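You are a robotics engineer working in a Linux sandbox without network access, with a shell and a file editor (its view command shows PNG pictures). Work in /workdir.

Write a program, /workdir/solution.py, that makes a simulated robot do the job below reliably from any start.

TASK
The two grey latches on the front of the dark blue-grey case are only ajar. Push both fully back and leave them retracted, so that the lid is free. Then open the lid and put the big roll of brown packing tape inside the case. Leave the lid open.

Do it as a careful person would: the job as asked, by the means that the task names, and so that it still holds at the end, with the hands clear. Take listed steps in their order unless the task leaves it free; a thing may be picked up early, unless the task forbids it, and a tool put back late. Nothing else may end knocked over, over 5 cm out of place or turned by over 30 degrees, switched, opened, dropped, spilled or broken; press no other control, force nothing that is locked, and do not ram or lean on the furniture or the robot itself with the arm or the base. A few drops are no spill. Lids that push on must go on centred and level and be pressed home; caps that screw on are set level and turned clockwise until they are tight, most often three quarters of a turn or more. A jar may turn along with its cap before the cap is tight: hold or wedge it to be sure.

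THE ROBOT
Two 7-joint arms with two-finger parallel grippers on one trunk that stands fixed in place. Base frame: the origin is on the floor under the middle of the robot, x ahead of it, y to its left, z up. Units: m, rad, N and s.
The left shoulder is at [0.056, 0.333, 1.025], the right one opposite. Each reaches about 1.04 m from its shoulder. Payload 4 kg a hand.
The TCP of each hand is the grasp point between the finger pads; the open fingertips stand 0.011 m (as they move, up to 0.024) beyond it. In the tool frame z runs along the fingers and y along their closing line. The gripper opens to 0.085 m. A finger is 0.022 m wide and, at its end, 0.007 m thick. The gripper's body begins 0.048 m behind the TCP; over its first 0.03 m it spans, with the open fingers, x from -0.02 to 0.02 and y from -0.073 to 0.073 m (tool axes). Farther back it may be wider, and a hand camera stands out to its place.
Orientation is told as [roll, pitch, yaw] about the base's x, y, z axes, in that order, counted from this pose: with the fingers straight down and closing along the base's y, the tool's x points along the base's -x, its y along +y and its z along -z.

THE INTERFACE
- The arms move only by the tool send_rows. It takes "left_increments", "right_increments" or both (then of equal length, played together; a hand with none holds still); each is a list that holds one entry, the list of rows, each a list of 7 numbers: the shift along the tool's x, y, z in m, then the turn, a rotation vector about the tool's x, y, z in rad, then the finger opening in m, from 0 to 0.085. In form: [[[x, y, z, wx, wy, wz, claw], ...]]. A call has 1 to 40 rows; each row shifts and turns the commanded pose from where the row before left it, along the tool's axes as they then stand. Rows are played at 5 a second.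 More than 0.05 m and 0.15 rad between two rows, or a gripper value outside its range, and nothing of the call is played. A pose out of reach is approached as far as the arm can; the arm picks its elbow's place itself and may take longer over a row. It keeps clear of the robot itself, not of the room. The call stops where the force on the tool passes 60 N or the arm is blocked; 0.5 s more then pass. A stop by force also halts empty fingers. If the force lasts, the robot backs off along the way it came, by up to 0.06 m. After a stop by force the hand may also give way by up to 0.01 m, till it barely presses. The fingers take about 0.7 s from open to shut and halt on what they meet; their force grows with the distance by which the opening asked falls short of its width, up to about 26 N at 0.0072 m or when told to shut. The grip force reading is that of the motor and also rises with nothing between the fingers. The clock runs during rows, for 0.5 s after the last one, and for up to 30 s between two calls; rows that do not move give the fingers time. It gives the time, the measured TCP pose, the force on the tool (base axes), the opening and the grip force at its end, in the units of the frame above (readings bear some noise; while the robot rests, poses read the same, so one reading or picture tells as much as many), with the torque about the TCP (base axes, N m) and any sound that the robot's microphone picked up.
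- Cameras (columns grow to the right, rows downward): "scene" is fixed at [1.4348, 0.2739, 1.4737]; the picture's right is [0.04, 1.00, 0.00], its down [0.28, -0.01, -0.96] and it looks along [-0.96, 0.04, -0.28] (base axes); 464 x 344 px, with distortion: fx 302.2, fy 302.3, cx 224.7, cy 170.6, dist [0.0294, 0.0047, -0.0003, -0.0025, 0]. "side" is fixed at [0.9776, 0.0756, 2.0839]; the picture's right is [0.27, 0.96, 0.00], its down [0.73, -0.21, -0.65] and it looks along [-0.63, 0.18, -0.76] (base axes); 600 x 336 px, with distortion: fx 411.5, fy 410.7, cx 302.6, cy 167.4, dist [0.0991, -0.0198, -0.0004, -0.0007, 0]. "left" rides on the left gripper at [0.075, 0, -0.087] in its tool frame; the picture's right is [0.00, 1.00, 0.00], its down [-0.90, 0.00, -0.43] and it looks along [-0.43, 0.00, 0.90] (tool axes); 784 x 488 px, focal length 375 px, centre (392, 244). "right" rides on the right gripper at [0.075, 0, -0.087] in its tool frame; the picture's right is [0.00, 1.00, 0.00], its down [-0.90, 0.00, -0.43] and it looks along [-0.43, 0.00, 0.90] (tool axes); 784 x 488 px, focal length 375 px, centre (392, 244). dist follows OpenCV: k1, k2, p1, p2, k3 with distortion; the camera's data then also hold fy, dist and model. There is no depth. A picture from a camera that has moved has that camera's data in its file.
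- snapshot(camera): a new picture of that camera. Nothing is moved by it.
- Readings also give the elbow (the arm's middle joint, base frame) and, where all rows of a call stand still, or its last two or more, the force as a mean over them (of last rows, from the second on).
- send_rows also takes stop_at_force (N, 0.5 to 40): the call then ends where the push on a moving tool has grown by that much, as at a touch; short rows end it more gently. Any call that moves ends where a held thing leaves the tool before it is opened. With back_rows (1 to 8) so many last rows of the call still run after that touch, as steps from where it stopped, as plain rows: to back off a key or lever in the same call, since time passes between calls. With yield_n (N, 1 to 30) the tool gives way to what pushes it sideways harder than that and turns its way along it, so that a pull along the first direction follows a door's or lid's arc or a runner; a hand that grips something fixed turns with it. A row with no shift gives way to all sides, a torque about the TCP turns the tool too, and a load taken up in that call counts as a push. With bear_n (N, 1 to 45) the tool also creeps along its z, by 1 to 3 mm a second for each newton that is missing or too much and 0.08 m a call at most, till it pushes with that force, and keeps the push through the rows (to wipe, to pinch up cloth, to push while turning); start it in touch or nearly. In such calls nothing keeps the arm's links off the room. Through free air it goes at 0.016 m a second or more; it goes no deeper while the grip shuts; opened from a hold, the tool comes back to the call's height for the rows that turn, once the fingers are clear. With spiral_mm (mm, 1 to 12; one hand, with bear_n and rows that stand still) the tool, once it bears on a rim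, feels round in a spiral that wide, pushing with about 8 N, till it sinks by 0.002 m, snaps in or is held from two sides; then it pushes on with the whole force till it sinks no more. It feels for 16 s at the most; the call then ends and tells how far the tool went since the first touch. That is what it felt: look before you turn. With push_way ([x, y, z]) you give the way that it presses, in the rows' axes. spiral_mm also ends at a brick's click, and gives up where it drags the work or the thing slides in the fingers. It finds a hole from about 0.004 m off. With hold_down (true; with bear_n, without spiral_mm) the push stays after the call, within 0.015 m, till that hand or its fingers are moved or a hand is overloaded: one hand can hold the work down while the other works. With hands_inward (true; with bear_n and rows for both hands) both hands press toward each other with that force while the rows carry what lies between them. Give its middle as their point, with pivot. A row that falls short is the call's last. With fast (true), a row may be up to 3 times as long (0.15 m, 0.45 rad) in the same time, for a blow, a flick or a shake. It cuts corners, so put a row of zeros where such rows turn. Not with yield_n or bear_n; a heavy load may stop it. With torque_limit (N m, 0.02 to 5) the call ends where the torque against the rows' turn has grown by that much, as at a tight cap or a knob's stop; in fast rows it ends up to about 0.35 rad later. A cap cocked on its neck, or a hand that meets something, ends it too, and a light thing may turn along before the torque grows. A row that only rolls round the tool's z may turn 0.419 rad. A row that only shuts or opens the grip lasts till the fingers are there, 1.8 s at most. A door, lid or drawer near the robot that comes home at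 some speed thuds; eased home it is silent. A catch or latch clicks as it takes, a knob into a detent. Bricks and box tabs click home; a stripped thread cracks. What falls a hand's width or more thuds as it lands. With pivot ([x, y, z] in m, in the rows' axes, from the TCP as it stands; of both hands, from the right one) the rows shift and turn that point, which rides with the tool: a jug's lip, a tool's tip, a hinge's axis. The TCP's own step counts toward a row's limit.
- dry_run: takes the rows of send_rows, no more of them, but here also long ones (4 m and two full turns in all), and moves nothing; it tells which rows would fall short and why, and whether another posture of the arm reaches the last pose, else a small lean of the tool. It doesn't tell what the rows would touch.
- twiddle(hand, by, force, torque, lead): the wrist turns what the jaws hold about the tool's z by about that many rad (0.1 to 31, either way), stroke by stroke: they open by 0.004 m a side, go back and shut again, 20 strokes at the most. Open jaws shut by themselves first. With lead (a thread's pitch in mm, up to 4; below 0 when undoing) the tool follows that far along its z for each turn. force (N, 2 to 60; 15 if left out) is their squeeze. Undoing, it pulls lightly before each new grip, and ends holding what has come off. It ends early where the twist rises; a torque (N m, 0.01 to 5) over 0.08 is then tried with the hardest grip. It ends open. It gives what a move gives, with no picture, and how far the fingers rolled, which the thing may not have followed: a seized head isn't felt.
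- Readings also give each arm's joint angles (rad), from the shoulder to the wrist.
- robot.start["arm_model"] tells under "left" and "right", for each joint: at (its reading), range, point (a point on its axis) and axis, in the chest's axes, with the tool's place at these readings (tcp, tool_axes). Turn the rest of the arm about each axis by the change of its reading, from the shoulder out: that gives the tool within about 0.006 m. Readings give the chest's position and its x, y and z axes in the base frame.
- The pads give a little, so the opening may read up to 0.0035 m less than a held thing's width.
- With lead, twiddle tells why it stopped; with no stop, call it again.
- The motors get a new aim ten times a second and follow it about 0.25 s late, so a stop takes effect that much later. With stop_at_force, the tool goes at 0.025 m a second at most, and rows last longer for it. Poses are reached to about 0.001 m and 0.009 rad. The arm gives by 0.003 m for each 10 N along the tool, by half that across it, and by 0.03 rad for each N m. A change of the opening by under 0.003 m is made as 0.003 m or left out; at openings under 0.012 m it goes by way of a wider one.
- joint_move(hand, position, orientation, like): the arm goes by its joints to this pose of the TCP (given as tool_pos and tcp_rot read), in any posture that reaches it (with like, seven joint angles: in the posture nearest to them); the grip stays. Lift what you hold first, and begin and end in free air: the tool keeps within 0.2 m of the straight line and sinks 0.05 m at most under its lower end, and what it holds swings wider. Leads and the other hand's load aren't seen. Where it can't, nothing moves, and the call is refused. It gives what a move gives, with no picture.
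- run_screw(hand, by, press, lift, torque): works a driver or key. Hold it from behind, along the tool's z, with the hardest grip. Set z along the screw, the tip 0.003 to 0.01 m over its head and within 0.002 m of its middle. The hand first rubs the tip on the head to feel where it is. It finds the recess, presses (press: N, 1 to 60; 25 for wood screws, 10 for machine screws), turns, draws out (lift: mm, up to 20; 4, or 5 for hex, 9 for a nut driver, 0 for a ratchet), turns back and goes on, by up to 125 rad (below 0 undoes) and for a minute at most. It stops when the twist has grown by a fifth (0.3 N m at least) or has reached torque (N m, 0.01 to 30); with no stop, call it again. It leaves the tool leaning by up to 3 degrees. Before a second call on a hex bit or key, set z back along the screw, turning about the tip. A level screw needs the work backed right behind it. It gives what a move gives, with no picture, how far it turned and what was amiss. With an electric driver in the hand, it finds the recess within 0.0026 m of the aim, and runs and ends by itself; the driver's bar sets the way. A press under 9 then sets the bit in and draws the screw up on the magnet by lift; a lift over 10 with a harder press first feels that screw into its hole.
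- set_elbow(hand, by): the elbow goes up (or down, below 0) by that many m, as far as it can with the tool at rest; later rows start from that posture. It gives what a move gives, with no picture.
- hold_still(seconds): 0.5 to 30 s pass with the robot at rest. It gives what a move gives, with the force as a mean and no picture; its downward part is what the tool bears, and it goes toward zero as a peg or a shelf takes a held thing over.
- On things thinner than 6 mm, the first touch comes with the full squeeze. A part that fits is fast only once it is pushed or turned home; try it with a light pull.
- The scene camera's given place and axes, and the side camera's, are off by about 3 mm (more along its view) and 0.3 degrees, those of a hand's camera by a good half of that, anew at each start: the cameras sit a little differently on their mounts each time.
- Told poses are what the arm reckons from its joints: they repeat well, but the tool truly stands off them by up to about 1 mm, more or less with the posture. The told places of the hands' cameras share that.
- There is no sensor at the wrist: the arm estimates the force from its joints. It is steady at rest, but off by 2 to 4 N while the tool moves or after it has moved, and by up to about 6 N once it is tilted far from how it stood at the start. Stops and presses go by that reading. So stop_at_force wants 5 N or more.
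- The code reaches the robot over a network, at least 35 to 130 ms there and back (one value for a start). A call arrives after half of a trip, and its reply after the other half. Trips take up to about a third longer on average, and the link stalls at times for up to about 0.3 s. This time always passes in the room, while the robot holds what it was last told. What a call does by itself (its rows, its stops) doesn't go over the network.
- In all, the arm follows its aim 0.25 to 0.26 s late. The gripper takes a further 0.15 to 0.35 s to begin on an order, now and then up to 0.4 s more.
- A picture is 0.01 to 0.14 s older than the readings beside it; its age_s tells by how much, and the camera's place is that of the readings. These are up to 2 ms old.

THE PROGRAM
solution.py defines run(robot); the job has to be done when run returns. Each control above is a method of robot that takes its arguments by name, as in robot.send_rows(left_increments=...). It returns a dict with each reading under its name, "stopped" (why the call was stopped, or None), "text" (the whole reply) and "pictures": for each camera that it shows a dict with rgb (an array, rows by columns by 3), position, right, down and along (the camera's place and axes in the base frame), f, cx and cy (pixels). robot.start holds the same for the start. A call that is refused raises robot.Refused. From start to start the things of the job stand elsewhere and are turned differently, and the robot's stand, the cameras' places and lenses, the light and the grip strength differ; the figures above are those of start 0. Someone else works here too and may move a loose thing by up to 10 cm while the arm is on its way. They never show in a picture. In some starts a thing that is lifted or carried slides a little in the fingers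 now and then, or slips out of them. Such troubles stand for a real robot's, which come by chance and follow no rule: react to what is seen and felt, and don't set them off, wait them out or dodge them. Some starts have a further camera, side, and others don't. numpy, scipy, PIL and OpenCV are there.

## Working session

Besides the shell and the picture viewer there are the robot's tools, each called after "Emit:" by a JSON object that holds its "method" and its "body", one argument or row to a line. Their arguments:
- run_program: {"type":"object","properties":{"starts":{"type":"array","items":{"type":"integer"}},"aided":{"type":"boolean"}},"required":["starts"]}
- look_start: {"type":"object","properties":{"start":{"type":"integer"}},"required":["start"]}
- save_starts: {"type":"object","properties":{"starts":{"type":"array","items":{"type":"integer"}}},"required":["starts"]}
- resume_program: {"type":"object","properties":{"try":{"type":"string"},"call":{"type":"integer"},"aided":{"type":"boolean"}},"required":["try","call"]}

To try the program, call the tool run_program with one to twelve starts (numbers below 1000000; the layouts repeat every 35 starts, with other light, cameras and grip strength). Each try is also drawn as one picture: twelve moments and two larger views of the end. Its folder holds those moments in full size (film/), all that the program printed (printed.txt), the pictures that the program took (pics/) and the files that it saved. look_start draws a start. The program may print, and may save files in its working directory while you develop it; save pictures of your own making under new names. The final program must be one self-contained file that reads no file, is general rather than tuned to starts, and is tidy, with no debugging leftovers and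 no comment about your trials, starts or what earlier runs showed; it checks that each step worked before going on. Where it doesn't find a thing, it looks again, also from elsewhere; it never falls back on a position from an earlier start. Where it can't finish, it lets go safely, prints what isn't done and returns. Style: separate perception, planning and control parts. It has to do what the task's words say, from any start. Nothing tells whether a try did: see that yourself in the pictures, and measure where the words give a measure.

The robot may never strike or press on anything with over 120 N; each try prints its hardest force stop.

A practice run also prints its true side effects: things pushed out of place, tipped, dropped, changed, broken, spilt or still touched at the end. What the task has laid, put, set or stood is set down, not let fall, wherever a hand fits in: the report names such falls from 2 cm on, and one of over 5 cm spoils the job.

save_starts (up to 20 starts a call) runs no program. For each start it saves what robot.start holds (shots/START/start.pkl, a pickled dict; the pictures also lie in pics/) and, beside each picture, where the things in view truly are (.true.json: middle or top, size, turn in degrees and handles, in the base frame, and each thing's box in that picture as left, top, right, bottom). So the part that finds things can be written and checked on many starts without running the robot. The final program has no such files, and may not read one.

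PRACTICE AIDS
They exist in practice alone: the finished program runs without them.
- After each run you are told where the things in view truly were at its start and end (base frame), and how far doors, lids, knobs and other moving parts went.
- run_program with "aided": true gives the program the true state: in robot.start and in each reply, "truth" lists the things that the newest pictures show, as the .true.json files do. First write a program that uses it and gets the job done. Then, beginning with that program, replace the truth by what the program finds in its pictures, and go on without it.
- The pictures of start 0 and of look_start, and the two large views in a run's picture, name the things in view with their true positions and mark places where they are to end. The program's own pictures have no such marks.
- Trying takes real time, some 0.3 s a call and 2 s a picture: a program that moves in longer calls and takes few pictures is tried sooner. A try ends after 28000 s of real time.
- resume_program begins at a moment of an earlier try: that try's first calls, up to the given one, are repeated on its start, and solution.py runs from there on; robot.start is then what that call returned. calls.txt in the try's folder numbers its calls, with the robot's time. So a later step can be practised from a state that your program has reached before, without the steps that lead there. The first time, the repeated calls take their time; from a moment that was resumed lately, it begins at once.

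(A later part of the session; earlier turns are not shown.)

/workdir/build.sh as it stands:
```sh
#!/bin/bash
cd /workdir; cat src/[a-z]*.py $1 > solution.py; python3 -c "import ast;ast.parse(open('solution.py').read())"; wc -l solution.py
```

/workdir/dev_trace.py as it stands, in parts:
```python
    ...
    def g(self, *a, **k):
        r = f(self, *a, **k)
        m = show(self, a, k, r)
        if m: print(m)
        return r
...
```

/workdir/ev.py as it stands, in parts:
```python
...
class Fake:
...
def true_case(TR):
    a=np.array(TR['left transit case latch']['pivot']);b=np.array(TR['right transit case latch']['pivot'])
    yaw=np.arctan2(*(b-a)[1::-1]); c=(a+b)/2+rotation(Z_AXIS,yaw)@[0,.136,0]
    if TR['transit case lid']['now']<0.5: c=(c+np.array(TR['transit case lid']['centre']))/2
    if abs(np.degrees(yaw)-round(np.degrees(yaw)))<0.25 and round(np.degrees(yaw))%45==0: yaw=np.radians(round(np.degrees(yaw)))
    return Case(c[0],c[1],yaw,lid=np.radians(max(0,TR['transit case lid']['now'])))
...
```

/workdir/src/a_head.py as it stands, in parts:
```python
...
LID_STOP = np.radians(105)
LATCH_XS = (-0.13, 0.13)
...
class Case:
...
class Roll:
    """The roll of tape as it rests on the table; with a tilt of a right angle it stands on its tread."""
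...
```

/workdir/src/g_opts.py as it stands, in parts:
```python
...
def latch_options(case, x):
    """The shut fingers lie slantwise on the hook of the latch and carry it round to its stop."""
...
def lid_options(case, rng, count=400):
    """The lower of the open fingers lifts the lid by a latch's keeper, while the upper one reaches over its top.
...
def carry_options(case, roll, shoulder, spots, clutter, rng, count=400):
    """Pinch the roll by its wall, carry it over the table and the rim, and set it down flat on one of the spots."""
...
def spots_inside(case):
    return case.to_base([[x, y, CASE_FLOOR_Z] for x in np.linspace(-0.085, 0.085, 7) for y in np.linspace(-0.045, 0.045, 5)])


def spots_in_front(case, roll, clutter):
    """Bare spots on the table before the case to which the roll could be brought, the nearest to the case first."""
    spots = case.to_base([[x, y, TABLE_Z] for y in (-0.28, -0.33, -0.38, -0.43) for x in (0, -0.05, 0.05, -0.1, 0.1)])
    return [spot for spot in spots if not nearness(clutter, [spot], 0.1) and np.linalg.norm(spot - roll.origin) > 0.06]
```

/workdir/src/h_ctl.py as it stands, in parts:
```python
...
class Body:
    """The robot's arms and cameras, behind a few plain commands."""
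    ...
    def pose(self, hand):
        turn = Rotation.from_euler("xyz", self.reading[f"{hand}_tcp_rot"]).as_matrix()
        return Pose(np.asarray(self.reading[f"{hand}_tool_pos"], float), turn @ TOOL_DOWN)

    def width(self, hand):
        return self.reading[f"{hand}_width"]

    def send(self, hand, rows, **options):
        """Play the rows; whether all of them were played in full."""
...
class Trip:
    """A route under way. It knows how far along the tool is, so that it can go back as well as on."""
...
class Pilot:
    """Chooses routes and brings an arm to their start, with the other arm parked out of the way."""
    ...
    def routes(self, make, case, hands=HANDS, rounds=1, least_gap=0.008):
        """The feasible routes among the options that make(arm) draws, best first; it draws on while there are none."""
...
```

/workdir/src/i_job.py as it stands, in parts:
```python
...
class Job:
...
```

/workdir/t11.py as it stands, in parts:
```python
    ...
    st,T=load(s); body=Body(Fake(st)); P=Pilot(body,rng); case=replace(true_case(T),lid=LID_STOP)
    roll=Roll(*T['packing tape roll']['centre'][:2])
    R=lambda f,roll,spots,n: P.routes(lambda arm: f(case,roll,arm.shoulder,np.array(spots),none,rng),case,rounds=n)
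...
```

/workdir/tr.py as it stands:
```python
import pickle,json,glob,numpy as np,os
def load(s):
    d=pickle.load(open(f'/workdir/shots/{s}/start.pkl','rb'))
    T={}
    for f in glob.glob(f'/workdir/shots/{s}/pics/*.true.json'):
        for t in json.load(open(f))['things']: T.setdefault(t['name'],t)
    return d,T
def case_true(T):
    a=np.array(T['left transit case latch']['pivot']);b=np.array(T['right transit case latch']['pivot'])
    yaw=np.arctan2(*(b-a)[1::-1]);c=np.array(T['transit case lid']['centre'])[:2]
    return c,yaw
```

```bash
cd /workdir && cat > t12.py <<'E'
import sys
exec(open('ev.py').read())
seed=int(sys.argv[1]); rng=np.random.default_rng(seed); none=np.zeros((0,3))
for s in range(seed%2,35,2):
    st,T=load(s); body=Body(Fake(st)); P=Pilot(body,rng); c0=true_case(T)
    d=rng.uniform(-1,1,3)*[0.04,0.04,0.09]
    case=Case(c0.x+d[0],c0.y+d[1],c0.yaw+d[2]); opened=replace(case,lid=LID_STOP)
    roll=Roll(*(np.array(T['packing tape roll']['centre'][:2])+d[:2]+rng.uniform(-.04,.04,2)))
    f=lambda r: '%s%d/%.1f'%(r[0].hand[0],len(r),r[0].cost) if r else 'NONE'
    out=[f(P.routes(lambda arm: latch_options(case,x),case)) for x in LATCH_XS]
    out.append(f(P.routes(lambda arm: lid_options(case,rng),case,rounds=3)))
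    R=lambda roll,spots,n: P.routes(lambda arm: carry_options(opened,roll,arm.shoulder,np.array(spots),none,rng),opened,rounds=n)
    a=R(roll,spots_inside(case),2)
    if a: out.append(f(a))
    else:
        c=R(roll,spots_in_front(case,roll,none)[:5],1); out.append('stage '+f(c))
        if c:
            e=c[0].option.way[-1][1]; g=dict(c[0].option.way)['grasp']; mid=e.p+e.R@g.R.T@(roll.origin-g.p)
            out.append(f(R(Roll(*mid[:2]),spots_inside(case),2)))
    print(s,'(%.2f %.2f %.0f)'%(case.x,case.y,np.degrees(case.yaw)),'was (%.2f %.2f)'%(c0.x,c0.y),*out,flush=True)
E
(python3 t12.py 0 > v/t12a.txt 2>&1 & python3 t12.py 1 > v/t12b.txt 2>&1; wait); sort -n v/t12a.txt v/t12b.txt
```

```text
0 (0.22 0.87 40) was (0.21 0.88) l74/0.7 l69/0.8 l23/2.6 l908/0.5
1 (0.76 -0.05 -52) was (0.76 -0.09) r170/1.0 r97/0.7 l290/1.7 r57/2.0
2 (0.70 0.29 2) was (0.70 0.30) r130/0.8 r50/1.3 l1019/1.1 stage r558/0.9 l247/1.2
3 (0.78 -0.29 -41) was (0.77 -0.28) r90/0.6 r61/0.7 l262/1.4 r128/1.9
4 (0.35 0.79 43) was (0.32 0.78) l95/0.9 l49/1.0 l213/1.9 l591/0.8
5 (0.71 -0.10 -49) was (0.75 -0.13) r160/1.0 r98/0.7 l267/1.2 r201/0.9
6 (0.77 0.36 -4) was (0.78 0.39) r132/0.8 l29/1.9 l630/0.9 l162/1.5
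7 (0.18 0.83 47) was (0.19 0.80) l66/0.9 l67/0.8 l24/2.3 l722/0.4
8 (0.76 0.37 6) was (0.78 0.35) r117/0.9 l7/2.0 l766/0.9 l30/2.7
9 (0.72 -0.22 -45) was (0.68 -0.21) r91/0.9 r84/0.8 l304/1.4 r393/0.9
10 (0.27 0.76 39) was (0.30 0.75) l74/1.1 l56/0.9 l83/2.3 l253/1.1
11 (0.73 0.08 3) was (0.72 0.05) r101/0.8 r33/1.3 l946/1.3 r50/2.0
12 (0.77 -0.29 -51) was (0.75 -0.30) r102/0.9 r76/0.8 l233/1.6 r233/1.5
13 (0.69 0.37 2) was (0.72 0.38) r135/0.8 r41/1.5 l855/1.0 l548/0.8
14 (0.42 -0.81 -93) was (0.39 -0.79) r58/0.7 r68/0.6 r17/3.2 r535/0.9
15 (0.77 0.41 -2) was (0.78 0.38) r138/0.8 l17/1.5 l497/1.2 l29/1.8
16 (0.73 -0.25 -44) was (0.73 -0.25) r81/0.9 r79/0.8 l252/1.3 r499/1.1
17 (0.79 -0.27 -40) was (0.76 -0.26) r100/0.8 r62/0.9 l233/1.4 r42/1.9
18 (0.69 0.09 3) was (0.70 0.09) r109/0.8 r38/1.1 l1038/1.2 r4/3.3
19 (0.72 -0.20 -41) was (0.73 -0.19) r87/0.9 r86/0.8 l261/1.3 r96/1.1
20 (0.73 -0.28 -50) was (0.72 -0.31) r91/0.9 r84/0.8 l225/1.4 r481/0.9
21 (0.70 -0.32 -46) was (0.73 -0.36) r80/0.9 r79/0.7 l144/1.5 r340/0.7
22 (0.72 -0.19 -49) was (0.75 -0.22) r116/1.1 r86/0.8 l374/1.4 r162/1.4
23 (0.48 0.70 47) was (0.45 0.69) l75/1.3 l18/1.4 l1462/1.0 l236/1.3
24 (0.80 -0.14 -36) was (0.81 -0.14) r119/0.7 r65/0.6 l315/1.2 r68/1.6
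25 (0.68 -0.28 -43) was (0.72 -0.31) r69/0.7 r74/0.6 l150/1.4 r277/1.4
26 (0.81 0.36 -2) was (0.78 0.33) r125/0.9 l6/2.0 l481/0.9 stage l12/3.5 l23/2.5
27 (0.71 0.10 1) was (0.72 0.11) r111/0.8 r37/1.1 l1035/1.0 r98/1.8
28 (0.77 -0.37 -52) was (0.75 -0.41) r108/0.8 r70/0.7 l129/1.7 r328/1.2
29 (0.59 0.41 -1) was (0.62 0.38) r151/0.8 r84/0.9 l477/1.5 l617/1.2
30 (0.72 0.33 -2) was (0.72 0.36) r142/0.8 r48/1.4 l768/1.0 l413/1.1
31 (0.36 0.74 53) was (0.35 0.73) l82/1.2 l31/1.2 l621/1.4 l203/1.3
32 (0.70 0.12 0) was (0.72 0.09) r113/0.8 r37/1.1 l953/0.8 l35/2.0
33 (0.71 0.31 2) was (0.72 0.29) r127/0.8 r34/1.4 l914/0.9 l57/2.5
34 (0.69 -0.41 -43) was (0.73 -0.40) r77/0.8 r64/0.9 l15/1.7 r727/0.4
```

```bash
cd /workdir && cat > dev_drop.py <<'E'


# ---- dev: let the roll fall once, high up and before it is over the case, to exercise the recovery
_D = {'armed': False, 'done': False}
_to1 = Trip.to
def _to3(s, name, **k):
    _D['armed'] = name == 'over' and s.place == 4 and not _D['done'] and s.poses[7].p[2] > 1.05
    _D['trip'] = s
    return _to1(s, name, **k)
Trip.to = _to3
_send = Body.send
def _send2(s, hand, rows, **o):
    if not _D['armed']: return _send(s, hand, rows, **o)
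    _D['armed'] = False; _D['done'] = True
    rng = np.random.default_rng(int(s.reading['t'] * 1000))
    k = int(len(rows) * rng.uniform(0.4, 0.78)); w = s.width(hand) + 0.006
    t = _D['trip']; lean = np.degrees(np.arccos(min(1, (t.poses[7].R @ t.poses[3].R.T)[2, 2])))
    rows = [r[:6] + [w if i >= k else 0.0] for i, r in enumerate(rows)][:k + 4]
    _send(s, hand, rows, **o); print('DROP lean %.0f at' % lean, s.pose(hand).p, end=' ')
    _send(s, hand, [[0.0] * 7] * 4); s.aims[hand] = s.pose(hand)
    return False
Body.send = _send2
E
cat > dev_quiet.py <<'E'


# ---- dev: print only from the roll on
import builtins as _b
_Q = {'on': False}
def print(*a, **k):
    if _Q['on'] or 'Stopped' in str(a): _b.print(*a, **k)
_sr = Job.stow_roll
def _sr2(j):
    _Q['on'] = True; _sr(j); _Q['on'] = False
Job.stow_roll = _sr2
E
./build.sh "dev_trace.py dev_drop.py dev_quiet.py"
```

```text
1609 solution.py
```

Emit:
{"method": "run_program", "body": {
  "starts": [140,141,143,145,146,149,151,153,154,163,164,172],
  "aided": true
}}

```text
start 140: the program ran to its end; ended at 230 s after 110 calls; force stops 0; side effects: none; picture: runs/033_start140/film.png
truly, at the start (base frame, m): left transit case latch middle [0.227, 0.685, 1.035], turned to 25.0 degrees (shut 0.0, open 80.0); right transit case latch middle [0.411, 0.869, 1.035], turned to 25.0 degrees (shut 0.0, open 80.0); transit case lid middle [0.211, 0.885, 1.102], turned to -0.0 degrees (shut 0.0, open 105.0); packing tape roll middle [0.503, 0.471, 0.824], turned -1.0 degrees; transit case middle [0.216, 0.88, 0.925], turned 45.0 degrees
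truly, at the end (base frame, m): left transit case latch middle [0.229, 0.682, 1.016], turned to 80.0 degrees (shut 0.0, open 80.0); right transit case latch middle [0.413, 0.865, 1.016], turned to 80.0 degrees (shut 0.0, open 80.0); transit case lid middle [0.055, 1.041, 1.168], turned to 105.0 degrees (shut 0.0, open 105.0); transit case middle [0.216, 0.879, 0.925], turned 45.0 degrees
truly, parts that move: left transit case latch turns from 0 (shut) to 80 (open) degrees: 25 at the start, 25 to 80 on the way, 80 at the end; right transit case latch turns from 0 (shut) to 80 (open) degrees: 25 at the start, 25 to 80 on the way, 80 at the end; transit case lid turns from 0 (shut) to 105 (open) degrees: -0 at the start, -0 to 105 on the way, 105 at the end
roll (array([0.506, 0.472, 0.824]), 0, 0)
t114 729 l 0.73 0.32 pick True w 0.0184
DROP lean 15 at [0.423 0.669 1.119]   t149 to over False place 5.5 err [0. 0. 0.] F [-1.4, -1.2, -0.2] w 0.000  []0]
right_mean force: [-0.79, -0.12, -1.91]
right_moment: [0.16, -0.25, -0.22]
right_width: 0.0852
right_grasp_force: 0.1
right_joint angles: [-0.892, -0.037, 0.819, 1.309, 0.031, 1.855, 1.717]
right_elbow: [0.0471, -0.3261, 1.445]
left joints allow a turn about the tool's z of: [4.363, -2.618]
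chest position: [-0.0002, 0.0001, 1.0247]
chest axes: [[1.0, 0.0, 0.0], [0.0, 1.0, 0.0], [0.0, 0.0, 1.0]]
t154 290 l 0.22 0.06 roll (array([0.591, 0.693, 0.834]), 223, 10)
t170 734 l 1.21 0.66 pick True w 0.0200
 ev 0.77 lid 105 set -1 roll None

start 141: the program ran to its end; ended at 271 s after 122 calls; force stops 0; side effects: packing tape on the floor; picture: runs/033_start141/film.png
truly, at the start (base frame, m): left transit case latch middle [0.555, -0.091, 1.035], turned to 25.0 degrees (shut 0.0, open 80.0); right transit case latch middle [0.729, -0.284, 1.035], turned to 25.0 degrees (shut 0.0, open 80.0); transit case lid middle [0.755, -0.086, 1.102], turned to -0.0 degrees (shut 0.0, open 105.0); packing tape roll middle [0.431, -0.476, 0.824], turned 97.0 degrees; transit case middle [0.75, -0.091, 0.925], turned -48.0 degrees
truly, at the end (base frame, m): left transit case latch middle [0.553, -0.094, 1.016], turned to 80.0 degrees (shut 0.0, open 80.0); right transit case latch middle [0.727, -0.287, 1.016], turned to 80.0 degrees (shut 0.0, open 80.0); transit case lid middle [0.92, 0.062, 1.168], turned to 105.0 degrees (shut 0.0, open 105.0); packing tape roll middle [0.389, 0.889, 0.024], turned -67.0 degrees; transit case middle [0.751, -0.09, 0.925], turned -48.0 degrees
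truly, parts that move: left transit case latch turns from 0 (shut) to 80 (open) degrees: 25 at the start, 25 to 80 on the way, 80 at the end; right transit case latch turns from 0 (shut) to 80 (open) degrees: 25 at the start, 25 to 80 on the way, 80 at the end; transit case lid turns from 0 (shut) to 105 (open) degrees: -0 at the start, -0 to 105 on the way, 105 at the end
roll (array([ 0.428, -0.474,  0.824]), 0, 0)
t99 132 r 1.56 1.27 pick True w 0.0204
DROP lean 30 at [ 0.69  -0.11   1.153]   t130 to over False place 6.5 err [0. 0. 0.] F [2.1, -1.8, 1.2] w 0.020  []8, 1.2]
right_mean force: [2.21, -1.53, 0.98]
right_moment: [0.12, 0.44, 0.15]
right_width: 0.02
right_grasp_force: 37.1
right_joint angles: [0.141, 0.368, -0.108, 1.339, -0.325, 0.728, 0.941]
right_elbow: [0.2099, -0.3141, 1.418]
right joints allow a turn about the tool's z of: [4.363, -2.967]
chest position: [0.0001, 0.0001, 1.0249]
chest axes: [[1.0, 0.0, 0.0], [0.0, 1.0, 0.0], [0.0, 0.0, 1.0]]
  t139 to grasp False place 3.5 err [0. 0. 0.] F [1.0, -1.3, -1.1] w 0.020 stopped in row 9 (right hand): the force on the to []
roll (array([ 0.434, -0.479,  0.824]), -1, 0)
t144 145 r 1.56 1.02 pick True w 0.0196
  t169 to over False place 6.5 err [0. 0. 0.] F [1.4, -1.9, 0.1] w 0.000 stopped in row 19 (right hand): the held thing lef ['heard: thud']
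t186 329 l 0.23 0.01 t200 338 l 0.17 0.09 t206 357 l 0.17 0.09 t212 379 r 0.26 0.09 t227 140 r 0.34 0.18 t234 580 r 0.16 0.04 t241 216 r 0.46 0.13 t248 42 l 0.56 0.17 Stopped: the roll was not found. Not done: put the roll inside; leave the latches retracted and the lid open.
cpu 54

start 143: the program ran to its end; ended at 199 s after 96 calls; force stops 0; side effects: none; picture: runs/033_start143/film.png
truly, at the start (base frame, m): left transit case latch middle [0.568, -0.296, 1.035], turned to 25.0 degrees (shut 0.0, open 80.0); right transit case latch middle [0.756, -0.476, 1.035], turned to 25.0 degrees (shut 0.0, open 80.0); transit case lid middle [0.767, -0.276, 1.102], turned to -0.0 degrees (shut 0.0, open 105.0); packing tape roll middle [0.326, -0.474, 0.824], turned 83.0 degrees; transit case middle [0.763, -0.281, 0.925], turned -44.0 degrees; insulating tape middle [0.561, -0.561, 0.809], turned -45.0 degrees
truly, at the end (base frame, m): left transit case latch middle [0.566, -0.299, 1.016], turned to 80.0 degrees (shut 0.0, open 80.0); right transit case latch middle [0.754, -0.479, 1.016], turned to 80.0 degrees (shut 0.0, open 80.0); transit case lid middle [0.92, -0.116, 1.168], turned to 105.0 degrees (shut 0.0, open 105.0); packing tape roll middle [0.676, -0.249, 0.832], turned 119.0 degrees; transit case middle [0.763, -0.281, 0.925], turned -44.0 degrees
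truly, parts that move: left transit case latch turns from 0 (shut) to 80 (open) degrees: 25 at the start, 25 to 80 on the way, 80 at the end; right transit case latch turns from 0 (shut) to 80 (open) degrees: 25 at the start, 25 to 80 on the way, 80 at the end; transit case lid turns from 0 (shut) to 105 (open) degrees: -0 at the start, -0 to 105 on the way, 105 at the end
roll (array([ 0.323, -0.474,  0.824]), 0, 0)
t100 177 r 1.10 0.77 pick True w 0.0204
DROP lean 30 at [ 0.663 -0.276  1.159]   t133 to over False place 6.5 err [0. 0. 0.] F [-1.7, -1.3, -1.2] w 0.020  [] -1.2]
right_mean force: [-1.87, -1.17, -1.37]
right_moment: [0.3, -0.26, 0.14]
right_width: 0.0204
right_grasp_force: 21.1
right_joint angles: [0.574, 0.363, 0.735, 1.26, -0.335, 1.08, -0.778]
right_elbow: [0.1929, -0.2519, 1.4159]
right joints allow a turn about the tool's z of: [2.618, -4.189]
chest position: [0.0001, -0.0, 1.0248]
chest axes: [[1.0, 0.0, 0.0], [0.0, 1.0, 0.0], [0.0, 0.0, 1.0]]
  t141 to grasp False place 3.5 err [0. 0. 0.] F [0.2, -0.3, 1.5] w 0.020 stopped in row 9 (right hand): the force on the to []
roll (array([ 0.324, -0.47 ,  0.824]), 0, 0)
t147 186 r 1.32 0.85 pick True w 0.0208
 ev 0.74 lid 105 set 1 roll None

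start 145: the program ran to its end; ended at 190 s after 95 calls; force stops 0; side effects: none; picture: runs/033_start145/film.png
truly, at the start (base frame, m): left transit case latch middle [0.546, -0.147, 1.035], turned to 25.0 degrees (shut 0.0, open 80.0); right transit case latch middle [0.73, -0.331, 1.035], turned to 25.0 degrees (shut 0.0, open 80.0); transit case lid middle [0.745, -0.132, 1.102], turned to -0.0 degrees (shut 0.0, open 105.0); packing tape roll middle [0.668, -0.408, 0.824], turned 94.0 degrees; transit case middle [0.741, -0.136, 0.925], turned -45.0 degrees; insulating tape middle [0.527, -0.527, 0.809], turned -45.0 degrees
truly, at the end (base frame, m): left transit case latch middle [0.543, -0.15, 1.016], turned to 80.0 degrees (shut 0.0, open 80.0); right transit case latch middle [0.728, -0.333, 1.016], turned to 80.0 degrees (shut 0.0, open 80.0); transit case lid middle [0.902, 0.026, 1.168], turned to 105.0 degrees (shut 0.0, open 105.0); packing tape roll middle [0.724, -0.074, 0.832], turned 100.0 degrees; transit case middle [0.741, -0.136, 0.925], turned -45.0 degrees
truly, parts that move: left transit case latch turns from 0 (shut) to 80 (open) degrees: 25 at the start, 25 to 80 on the way, 80 at the end; right transit case latch turns from 0 (shut) to 80 (open) degrees: 25 at the start, 25 to 80 on the way, 80 at the end; transit case lid turns from 0 (shut) to 105 (open) degrees: -0 at the start, -0 to 105 on the way, 105 at the end
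roll (array([ 0.667, -0.406,  0.824]), 0, 0)
t92 186 r 1.33 0.95 pick True w 0.0204
DROP lean 30 at [ 0.714 -0.204  1.152]   t125 to over False place 6.5 err [0. 0. 0.] F [0.5, 0.3, 2.1] w 0.020  [] [0.5, 0.3, 2.1]
right_mean force: [0.52, 0.25, 2.0]
right_moment: [0.06, 0.26, 0.06]
right_width: 0.0199
right_grasp_force: 28.7
right_joint angles: [0.051, 0.419, -0.117, 1.19, -0.101, 0.904, 0.7]
right_elbow: [0.23, -0.327, 1.4101]
right joints allow a turn about the tool's z of: [4.189, -2.967]
chest position: [-0.0, -0.0, 1.0249]
chest axes: [[1.0, 0.0, 0.0], [0.0, 1.0, 0.0], [0.0, 0.0, 1.0]]
  t134 to grasp False place 3.5 err [0. 0. 0.] F [0.3, -1.2, 0.8] w 0.020 stopped in row 9 (right hand): the force on the to []
roll (array([ 0.665, -0.412,  0.824]), 0, 0)
t139 185 r 0.98 0.96 pick True w 0.0213
 ev 0.81 lid 105 set 1 roll None

start 146: the program ran to its end; ended at 224 s after 111 calls; force stops 0; side effects: none; picture: runs/033_start146/film.png
truly, at the start (base frame, m): left transit case latch middle [0.644, 0.242, 1.035], turned to 25.0 degrees (shut 0.0, open 80.0); right transit case latch middle [0.903, 0.234, 1.035], turned to 25.0 degrees (shut 0.0, open 80.0); transit case lid middle [0.778, 0.39, 1.102], turned to -0.0 degrees (shut 0.0, open 105.0); packing tape roll middle [0.651, -0.14, 0.824], turned -50.0 degrees; transit case middle [0.778, 0.384, 0.925], turned -2.0 degrees
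truly, at the end (base frame, m): left transit case latch middle [0.644, 0.238, 1.016], turned to 80.0 degrees (shut 0.0, open 80.0); right transit case latch middle [0.903, 0.231, 1.016], turned to 80.0 degrees (shut 0.0, open 80.0); transit case lid middle [0.784, 0.612, 1.168], turned to 105.0 degrees (shut 0.0, open 105.0); packing tape roll middle [0.826, 0.434, 0.832], turned 174.0 degrees; transit case middle [0.778, 0.384, 0.925], turned -2.0 degrees
truly, parts that move: left transit case latch turns from 0 (shut) to 80 (open) degrees: 25 at the start, 25 to 80 on the way, 80 at the end; right transit case latch turns from 0 (shut) to 80 (open) degrees: 25 at the start, 25 to 80 on the way, 80 at the end; transit case lid turns from 0 (shut) to 105 (open) degrees: -0 at the start, -0 to 105 on the way, 105 at the end
roll (array([ 0.649, -0.143,  0.824]), 0, 0)
t108 158 l 1.41 1.25 pick True w 0.0216
DROP lean 30 at [ 0.638 -0.072  0.986]   t131 to over False place 5.5 err [0. 0. 0.] F [2.5, 0.5, 2.1] w 0.000  []0, 0.7, -0.9]
right_mean force: [-0.04, 0.66, -0.81]
right_moment: [0.02, -0.07, -0.12]
right_width: 0.0
right_grasp_force: 23.4
right_joint angles: [-1.091, -0.026, 0.642, 1.304, 0.012, 1.857, -1.405]
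right_elbow: [0.0508, -0.327, 1.4462]
left joints allow a turn about the tool's z of: [3.316, -3.84]
chest position: [0.0, 0.0, 1.025]
chest axes: [[1.0, 0.0, 0.0], [0.0, 1.0, 0.0], [0.0, 0.0, 1.0]]
roll (array([ 0.686, -0.086,  0.824]), 0, 0)
t138 166 l 1.40 0.84 pick True w 0.0216
  t164 to over False place 5.5 err [0. 0. 0.] F [2.1, 1.6, 2.6] w 0.000 stopped in row 15 (left hand): the held thing left ['heard: thud']
roll (array([0.806, 0.072, 0.824]), 0, 0)
t169 41 l 1.94 1.62 pick True w 0.0221
  t197 to over False place 6.5 err [0. 0. 0.] F [3.0, 0.6, 5.5] w 0.000 stopped in row 24 (left hand): the held thing left ['heard: thud']
roll None

start 149: the program ran to its end; ended at 284 s after 120 calls; force stops 0; side effects: packing tape on the floor; picture: runs/033_start149/film.png
truly, at the start (base frame, m): left transit case latch middle [0.481, -0.223, 1.035], turned to 25.0 degrees (shut 0.0, open 80.0); right transit case latch middle [0.665, -0.407, 1.035], turned to 25.0 degrees (shut 0.0, open 80.0); transit case lid middle [0.68, -0.208, 1.102], turned to -0.0 degrees (shut 0.0, open 105.0); packing tape roll middle [0.335, -0.502, 0.824], turned -164.0 degrees; transit case middle [0.676, -0.212, 0.925], turned -45.0 degrees; insulating tape middle [0.462, -0.603, 0.809], turned -45.0 degrees
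truly, at the end (base frame, m): left transit case latch middle [0.479, -0.226, 1.016], turned to 80.0 degrees (shut 0.0, open 80.0); right transit case latch middle [0.663, -0.409, 1.016], turned to 80.0 degrees (shut 0.0, open 80.0); transit case lid middle [0.837, -0.051, 1.168], turned to 105.0 degrees (shut 0.0, open 105.0); packing tape roll middle [-1.52, 1.161, 0.057], turned -114.0 degrees; transit case middle [0.676, -0.212, 0.925], turned -45.0 degrees
truly, parts that move: left transit case latch turns from 0 (shut) to 80 (open) degrees: 25 at the start, 25 to 80 on the way, 80 at the end; right transit case latch turns from 0 (shut) to 80 (open) degrees: 25 at the start, 25 to 80 on the way, 80 at the end; transit case lid turns from 0 (shut) to 105 (open) degrees: -0 at the start, -0 to 105 on the way, 105 at the end
roll (array([ 0.335, -0.5  ,  0.824]), 0, 0)
t93 490 r 0.44 0.30 pick True w 0.0204
DROP lean 15 at [ 0.511 -0.367  1.137]   t124 to over False place 5.5 err [0. 0. 0.] F [0.4, -0.1, 0.1] w 0.000  [] -0.1, 0.1]
right_mean force: [0.31, -0.21, 0.11]
right_moment: [-0.12, -0.04, -0.11]
right_width: 0.0
right_grasp_force: 20.2
right_joint angles: [-0.478, 0.164, -0.489, 1.442, 0.11, 1.292, 1.7]
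right_elbow: [0.1161, -0.3659, 1.44]
right joints allow a turn about the tool's z of: [4.887, -1.396]
chest position: [-0.0, 0.0001, 1.0247]
chest axes: [[1.0, 0.0, 0.0], [0.0, 1.0, 0.0], [0.0, 0.0, 1.0]]
t129 230 l 0.27 0.09 t156 181 r 1.06 0.17 roll (array([ 0.086, -0.462,  0.86 ]), 0, 80)
t172 0 [] t172 67 r 2.71 1.80 pick False w 0.0525
t204 395 r 0.27 0.16 t216 322 r 0.29 0.10 t224 380 l 0.43 0.18 t238 273 l 0.19 0.09 t244 168 r 0.18 0.06 t259 330 r 0.20 0.05 t264 28 l 0.40 0.21 Stopped: the roll was not found. Not done: put the roll inside; leave the latches retracted and the lid open.
cpu 74

start 151: the program ran to its end; ended at 198 s after 99 calls; force stops 0; side effects: none; picture: runs/033_start151/film.png
truly, at the start (base frame, m): left transit case latch middle [0.595, -0.105, 1.035], turned to 25.0 degrees (shut 0.0, open 80.0); right transit case latch middle [0.855, -0.105, 1.035], turned to 25.0 degrees (shut 0.0, open 80.0); transit case lid middle [0.725, 0.047, 1.102], turned to -0.0 degrees (shut 0.0, open 105.0); packing tape roll middle [0.695, -0.374, 0.824], turned 96.0 degrees; transit case middle [0.725, 0.04, 0.925], turned 0.0 degrees
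truly, at the end (base frame, m): left transit case latch middle [0.595, -0.108, 1.016], turned to 80.0 degrees (shut 0.0, open 80.0); right transit case latch middle [0.855, -0.108, 1.016], turned to 80.0 degrees (shut 0.0, open 80.0); transit case lid middle [0.724, 0.269, 1.168], turned to 105.0 degrees (shut 0.0, open 105.0); packing tape roll middle [0.724, 0.028, 0.832], turned 126.0 degrees; transit case middle [0.725, 0.041, 0.925], turned 0.0 degrees
truly, parts that move: left transit case latch turns from 0 (shut) to 80 (open) degrees: 25 at the start, 25 to 80 on the way, 80 at the end; right transit case latch turns from 0 (shut) to 80 (open) degrees: 25 at the start, 25 to 80 on the way, 80 at the end; transit case lid turns from 0 (shut) to 105 (open) degrees: -0 at the start, -0 to 105 on the way, 105 at the end
roll (array([ 0.695, -0.374,  0.824]), 0, 0)
t94 135 r 1.67 0.88 pick True w 0.0200
DROP lean 15 at [ 0.697 -0.246  1.127]   t132 to over False place 6.5 err [0. 0. 0.] F [-0.1, -0.3, -0.4] w 0.020  [], -0.4]
right_mean force: [-0.01, -0.32, 0.34]
right_moment: [-0.04, 0.02, -0.12]
right_width: 0.0204
right_grasp_force: 39.9
right_joint angles: [0.717, 0.546, 1.072, 1.241, 2.442, -1.115, 0.403]
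right_elbow: [0.2339, -0.19, 1.3812]
right joints allow a turn about the tool's z of: [3.665, -2.967]
chest position: [0.0, 0.0002, 1.0249]
chest axes: [[1.0, 0.0, 0.0], [0.0, 1.0, 0.0], [0.0, 0.0, 1.0]]
  t138 to grasp False place 3.5 err [0. 0. 0.] F [-1.1, -0.5, 2.8] w 0.020 stopped in row 9 (right hand): the force on the to []
roll (array([ 0.697, -0.376,  0.824]), 0, 0)
t144 127 r 1.51 0.86 pick True w 0.0204
 ev 0.76 lid 105 set 0 roll None

start 153: the program ran to its end; ended at 278 s after 143 calls; force stops 0; side effects: none; picture: runs/033_start153/film.png
truly, at the start (base frame, m): left transit case latch middle [0.595, 0.226, 1.035], turned to 25.0 degrees (shut 0.0, open 80.0); right transit case latch middle [0.855, 0.226, 1.035], turned to 25.0 degrees (shut 0.0, open 80.0); transit case lid middle [0.725, 0.378, 1.102], turned to -0.0 degrees (shut 0.0, open 105.0); packing tape roll middle [0.556, 0.03, 0.824], turned 80.0 degrees; transit case middle [0.725, 0.371, 0.925], turned 0.0 degrees
truly, at the end (base frame, m): left transit case latch middle [0.595, 0.223, 1.016], turned to 80.0 degrees (shut 0.0, open 80.0); right transit case latch middle [0.855, 0.223, 1.016], turned to 80.0 degrees (shut 0.0, open 80.0); transit case lid middle [0.724, 0.6, 1.168], turned to 105.0 degrees (shut 0.0, open 105.0); packing tape roll middle [0.727, 0.4, 0.832], turned 169.0 degrees; transit case middle [0.725, 0.372, 0.925], turned 0.0 degrees
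truly, parts that move: left transit case latch turns from 0 (shut) to 80 (open) degrees: 25 at the start, 25 to 80 on the way, 80 at the end; right transit case latch turns from 0 (shut) to 80 (open) degrees: 25 at the start, 25 to 80 on the way, 80 at the end; transit case lid turns from 0 (shut) to 105 (open) degrees: -0 at the start, -0 to 105 on the way, 105 at the end
roll (array([0.555, 0.032, 0.824]), 0, 0)
t101 498 l 0.70 0.48 pick False w 0.0524
roll (array([0.576, 0.085, 0.824]), 0, 0)
t120 408 l 0.73 0.55 pick True w 0.0204
DROP lean 30 at [0.651 0.108 1.087]   t142 to over False place 5.5 err [0. 0. 0.] F [-1.7, -1.1, -0.8] w 0.000  []1, -0.9, 0.9]
right_mean force: [0.1, -0.86, 0.97]
right_moment: [0.35, 0.18, 0.03]
right_width: 0.0
right_grasp_force: 25.9
right_joint angles: [-0.995, -0.03, 0.733, 1.306, 0.019, 1.857, -1.41]
right_elbow: [0.05, -0.3271, 1.4462]
left joints allow a turn about the tool's z of: [2.269, -4.712]
chest position: [-0.0, -0.0001, 1.0247]
chest axes: [[1.0, 0.0, 0.0], [0.0, 1.0, 0.0], [0.0, 0.0, 1.0]]
roll (array([0.668, 0.072, 0.824]), 0, 0)
t148 219 l 0.93 0.73 pick True w 0.0204
  t173 to over False place 6.5 err [0. 0. 0.] F [-1.1, -1.4, -1.4] w 0.000 stopped in row 21 (left hand): the held thing left ['heard: thud']
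roll (array([0.946, 0.033, 0.824]), -1, 0)
t178 0 [] t178 50 l 2.80 2.11 pick True w 0.0232
 ev 0.78 lid 105 set 8 roll (array([0.629, 0.094, 0.824]), 0, 0)
t215 374 l 0.91 0.57 pick True w 0.0212
 ev 0.80 lid 105 set 0 roll None

start 154: the program ran to its end; ended at 327 s after 153 calls; force stops 0; side effects: none; picture: runs/033_start154/film.png
truly, at the start (base frame, m): left transit case latch middle [0.259, -0.647, 1.035], turned to 25.0 degrees (shut 0.0, open 80.0); right transit case latch middle [0.227, -0.905, 1.035], turned to 25.0 degrees (shut 0.0, open 80.0); transit case lid middle [0.394, -0.795, 1.102], turned to -0.0 degrees (shut 0.0, open 105.0); packing tape roll middle [0.068, -0.708, 0.824], turned 135.0 degrees; transit case middle [0.388, -0.794, 0.925], turned -97.0 degrees
truly, at the end (base frame, m): left transit case latch middle [0.256, -0.646, 1.016], turned to 80.0 degrees (shut 0.0, open 80.0); right transit case latch middle [0.224, -0.904, 1.016], turned to 80.0 degrees (shut 0.0, open 80.0); transit case lid middle [0.614, -0.821, 1.168], turned to 105.0 degrees (shut 0.0, open 105.0); packing tape roll middle [0.424, -0.744, 0.832], turned 108.0 degrees; transit case middle [0.388, -0.793, 0.925], turned -97.0 degrees
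truly, parts that move: left transit case latch turns from 0 (shut) to 80 (open) degrees: 25 at the start, 25 to 80 on the way, 80 at the end; right transit case latch turns from 0 (shut) to 80 (open) degrees: 25 at the start, 25 to 80 on the way, 80 at the end; transit case lid turns from 0 (shut) to 105 (open) degrees: -0 at the start, -0 to 105 on the way, 105 at the end
roll (array([ 0.069, -0.709,  0.824]), -1, 0)
t93 624 r 0.55 0.37 pick True w 0.0200
DROP lean 15 at [ 0.214 -0.759  1.137]   t125 to over False place 6.5 err [0. 0. 0.] F [-2.9, 0.2, 1.5] w 0.000  [].2, 1.5]
right_mean force: [-2.86, 0.16, 1.46]
right_moment: [0.11, -0.33, 0.21]
right_width: 0.0
right_grasp_force: 17.9
right_joint angles: [-0.935, 0.143, 0.349, 1.45, -0.059, 1.295, -1.538]
right_elbow: [0.0921, -0.3841, 1.441]
right joints allow a turn about the tool's z of: [1.571, -4.712]
chest position: [-0.0001, -0.0, 1.0247]
chest axes: [[1.0, 0.0, 0.0], [0.0, 1.0, 0.0], [0.0, 0.0, 1.0]]
t129 327 r 0.15 0.03 roll (array([ 0.025, -0.956,  0.857]), 46, 90)
t142 0 [] t142 36 r 2.28 1.94 pick False w 0.0520
t168 293 r 0.18 0.12 roll (array([ 0.024, -0.958,  0.857]), 45, 90)
t179 0 [] t179 28 r 2.51 1.93 pick False w 0.0520
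t207 271 r 0.14 0.04 roll (array([ 0.024, -0.957,  0.857]), 45, 90)
t220 0 [] t220 33 r 2.41 1.88 pick True w 0.0228
 ev 0.81 lid 105 set 4 roll (array([ 0.112, -0.764,  0.824]), 1, 0)
t273 359 r 0.61 0.32 pick True w 0.0205
 ev 0.82 lid 105 set 1 roll None

start 163: the program ran to its end; ended at 326 s after 168 calls; force stops 0; side effects: none; picture: runs/033_start163/film.png
truly, at the start (base frame, m): left transit case latch middle [0.468, 0.492, 1.035], turned to 25.0 degrees (shut 0.0, open 80.0); right transit case latch middle [0.647, 0.68, 1.035], turned to 25.0 degrees (shut 0.0, open 80.0); transit case lid middle [0.448, 0.691, 1.102], turned to -0.0 degrees (shut 0.0, open 105.0); packing tape roll middle [0.684, 0.095, 0.824], turned -174.0 degrees; transit case middle [0.452, 0.686, 0.925], turned 46.0 degrees; parts carton middle [0.147, 0.885, 0.862], turned 135.0 degrees; parts bin middle [0.071, 0.919, 0.9], turned 135.0 degrees; parts carton middle [0.092, 0.94, 0.874], turned 136.0 degrees; parts carton middle [0.037, 0.996, 0.88], turned 136.0 degrees
truly, at the end (base frame, m): left transit case latch middle [0.471, 0.49, 1.016], turned to 80.0 degrees (shut 0.0, open 80.0); right transit case latch middle [0.65, 0.678, 1.016], turned to 80.0 degrees (shut 0.0, open 80.0); transit case lid middle [0.287, 0.843, 1.168], turned to 105.0 degrees (shut 0.0, open 105.0); packing tape roll middle [0.436, 0.739, 0.832], turned -66.0 degrees; transit case middle [0.452, 0.686, 0.925], turned 47.0 degrees
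truly, parts that move: left transit case latch turns from 0 (shut) to 80 (open) degrees: 25 at the start, 25 to 80 on the way, 80 at the end; right transit case latch turns from 0 (shut) to 80 (open) degrees: 25 at the start, 25 to 80 on the way, 80 at the end; transit case lid turns from 0 (shut) to 105 (open) degrees: -0 at the start, -0 to 105 on the way, 105 at the end
roll (array([0.684, 0.091, 0.824]), 1, 0)
t100 534 l 1.00 0.65 pick True w 0.0205
DROP lean 15 at [0.547 0.428 1.135]   t135 to over False place 6.5 err [0. 0. 0.] F [-1.3, 1.1, -0.6] w 0.000  []0.8, 1.5]
right_mean force: [0.85, 0.81, 1.53]
right_moment: [-0.3, 0.13, -0.01]
right_width: 0.0853
right_grasp_force: 0.0
right_joint angles: [-0.927, -0.033, 0.792, 1.309, 0.026, 1.855, 1.728]
right_elbow: [0.048, -0.327, 1.4449]
left joints allow a turn about the tool's z of: [2.269, -4.014]
chest position: [-0.0001, -0.0, 1.0247]
chest axes: [[1.0, 0.0, 0.0], [0.0, 1.0, 0.0], [0.0, 0.0, 1.0]]
t140 133 l 0.44 0.31 t166 135 l 0.89 0.31 t180 312 l 0.36 0.17 roll (array([0.872, 0.696, 0.824]), 0, 0)
t189 0 [] t189 16 l 2.67 1.41 pick True w 0.0235
  t216 to over False place 6.5 err [0. 0. 0.] F [1.2, 1.5, -0.7] w 0.000 stopped in row 11 (left hand): the held thing left []
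roll (array([0.745, 0.643, 0.824]), 0, 0)
t219 29 l 1.87 1.35 pick False w 0.0525
roll (array([0.823, 0.698, 0.824]), 0, 0)
t233 0 [] t233 44 l 1.71 1.40 pick True w 0.0235
 ev 0.78 lid 105 set 1 roll (array([0.719, 0.572, 0.824]), 0, 0)
t265 143 l 0.94 0.88 pick True w 0.0205
 ev 0.73 lid 105 set 2 roll None

start 164: the program ran to its end; ended at 185 s after 94 calls; force stops 0; side effects: none; picture: runs/033_start164/film.png
truly, at the start (base frame, m): left transit case latch middle [0.612, -0.177, 1.035], turned to 25.0 degrees (shut 0.0, open 80.0); right transit case latch middle [0.811, -0.344, 1.035], turned to 25.0 degrees (shut 0.0, open 80.0); transit case lid middle [0.809, -0.144, 1.102], turned to -0.0 degrees (shut 0.0, open 105.0); packing tape roll middle [0.504, -0.4, 0.824], turned 166.0 degrees; transit case middle [0.805, -0.149, 0.925], turned -40.0 degrees; insulating tape middle [0.559, -0.559, 0.809], turned -45.0 degrees
truly, at the end (base frame, m): left transit case latch middle [0.609, -0.18, 1.016], turned to 80.0 degrees (shut 0.0, open 80.0); right transit case latch middle [0.808, -0.347, 1.016], turned to 80.0 degrees (shut 0.0, open 80.0); transit case lid middle [0.952, 0.025, 1.168], turned to 105.0 degrees (shut 0.0, open 105.0); packing tape roll middle [0.759, -0.157, 0.832], turned -165.0 degrees; transit case middle [0.805, -0.149, 0.925], turned -40.0 degrees
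truly, parts that move: left transit case latch turns from 0 (shut) to 80 (open) degrees: 25 at the start, 25 to 80 on the way, 80 at the end; right transit case latch turns from 0 (shut) to 80 (open) degrees: 25 at the start, 25 to 80 on the way, 80 at the end; transit case lid turns from 0 (shut) to 105 (open) degrees: -0 at the start, -0 to 105 on the way, 105 at the end
roll (array([ 0.504, -0.4  ,  0.824]), 0, 0)
t92 49 r 2.08 1.25 pick True w 0.0200
DROP lean 30 at [ 0.542 -0.314  1.012]   t129 to over False place 5.5 err [0. 0. 0.] F [-0.2, -0.8, -1.4] w 0.000  [], -1.4]
right_mean force: [-0.19, -0.8, -1.32]
right_moment: [0.03, -0.27, 0.04]
right_width: 0.0
right_grasp_force: 16.6
right_joint angles: [-0.264, 0.154, -0.332, 1.965, 0.115, 0.506, -0.045]
right_elbow: [0.119, -0.352, 1.4409]
right joints allow a turn about the tool's z of: [3.316, -4.014]
chest position: [-0.0, -0.0001, 1.0248]
chest axes: [[1.0, 0.0, 0.0], [0.0, 1.0, 0.0], [0.0, 0.0, 1.0]]
roll (array([ 0.559, -0.374,  0.824]), 0, 0)
t134 76 r 1.84 0.76 pick True w 0.0204
 ev 0.79 lid 105 set 0 roll None

start 172: the program ran to its end; ended at 154 s after 71 calls; force stops 0; side effects: packing tape was dropped, not set down; packing tape roll was let fall 25 cm into its place; picture: runs/033_start172/film.png
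truly, at the start (base frame, m): left transit case latch middle [0.595, -0.058, 1.035], turned to 25.0 degrees (shut 0.0, open 80.0); right transit case latch middle [0.855, -0.058, 1.035], turned to 25.0 degrees (shut 0.0, open 80.0); transit case lid middle [0.725, 0.094, 1.102], turned to -0.0 degrees (shut 0.0, open 105.0); packing tape roll middle [0.613, -0.147, 0.824], turned 15.0 degrees; transit case middle [0.725, 0.087, 0.925], turned 0.0 degrees; parts bin middle [0.7, 0.4, 0.9], turned 90.0 degrees; parts carton middle [0.73, 0.4, 0.874], turned 91.0 degrees; parts carton middle [0.73, 0.322, 0.862], turned 90.0 degrees
truly, at the end (base frame, m): left transit case latch middle [0.595, -0.061, 1.016], turned to 80.0 degrees (shut 0.0, open 80.0); right transit case latch middle [0.855, -0.061, 1.016], turned to 80.0 degrees (shut 0.0, open 80.0); transit case lid middle [0.724, 0.316, 1.168], turned to 105.0 degrees (shut 0.0, open 105.0); packing tape roll middle [0.684, 0.114, 0.832], turned -34.0 degrees; transit case middle [0.725, 0.088, 0.925], turned 0.0 degrees
truly, parts that move: left transit case latch turns from 0 (shut) to 80 (open) degrees: 25 at the start, 25 to 80 on the way, 80 at the end; right transit case latch turns from 0 (shut) to 80 (open) degrees: 25 at the start, 25 to 80 on the way, 80 at the end; transit case lid turns from 0 (shut) to 105 (open) degrees: -0 at the start, -0 to 105 on the way, 105 at the end
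roll (array([ 0.612, -0.145,  0.824]), 0, 0)
t98 39 r 2.18 1.13 pick True w 0.0191
DROP lean 30 at [ 0.651 -0.049  1.141]   t132 to over False place 6.5 err [0. 0. 0.] F [1.6, 1.2, 0.2] w 0.000  [], 1.2, 0.2]
right_mean force: [1.72, 1.15, 0.19]
right_moment: [-0.02, 0.21, -0.06]
right_width: 0.0
right_grasp_force: 27.8
right_joint angles: [0.531, 0.37, 0.166, 1.307, -0.166, 0.817, 0.131]
right_elbow: [0.1949, -0.257, 1.4172]
right joints allow a turn about the tool's z of: [3.665, -3.665]
chest position: [-0.0, 0.0002, 1.0248]
chest axes: [[1.0, 0.0, 0.0], [0.0, 1.0, 0.0], [0.0, 0.0, 1.0]]
roll None
```

```bash
cd /workdir && cat > dev_drop2.py <<'E'


# ---- dev: let the roll fall several times at the top of the lane, level or leaned, and measure how far it runs
import builtins as _b
def print(*a, **k):
    if 'Stopped' in str(a): _b.print(str(a)[:40])
_D = {'n': 0}
_co = carry_options
def carry_options(case, roll, shoulder, spots, clutter, rng, count=400):
    o, sc = _co(case, roll, shoulder, spots, clutter, rng, 900)
    def lean(w): return np.degrees(np.arccos(min(1, (w[7][1].R @ w[10][1].R.T)[2, 2])))
    if _D['n'] < 7 and o and o[0].way[7][1].p[2] > 1.05: o = [x for x in o if lean(x.way) < 1]
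    return o, sc
def _where(b):
    for c in ('scene', 'side'):
        if c in b.fixed_cameras:
            for t in b.robot.snapshot(camera=c)['truth']:
                if t['name'] == 'packing tape roll': return np.array(t['centre'])
_to1 = Trip.to
def _to3(s, name, **k):
    if name == 'over' and s.place == 4 and _D['n'] < 7 and s.poses[7].p[2] > 1.05:
        if not _to1(s, 'carry', **k): _b.print('real slip on the climb ->', (s.body.robot.hold_still(seconds=2), _where(s.body))[1], 'from', s.body.pose(s.hand).p); return False
        b = s.body; _D['n'] += 1; p = _where(b); w = b.width(s.hand) + 0.006
        b.send(s.hand, [[0.0] * 6 + [w]] * 8); b.send(s.hand, [[0.0] * 7] * 4)
        if b.width(s.hand) > 0.01: _b.print('no drop'); return False
        q = _where(b); tilt = np.degrees(np.arccos(-s.poses[3].R[2, 2]))
        _b.print('tilt %.0f run' % tilt, 'lost' if q is None or p is None else '%.2f z %.3f' % (np.linalg.norm((q - p)[:2]), q[2]), end='; ')
        return False
    return _to1(s, name, **k)
Trip.to = _to3
E
./build.sh "dev_drop2.py"
```

```text
1545 solution.py
```

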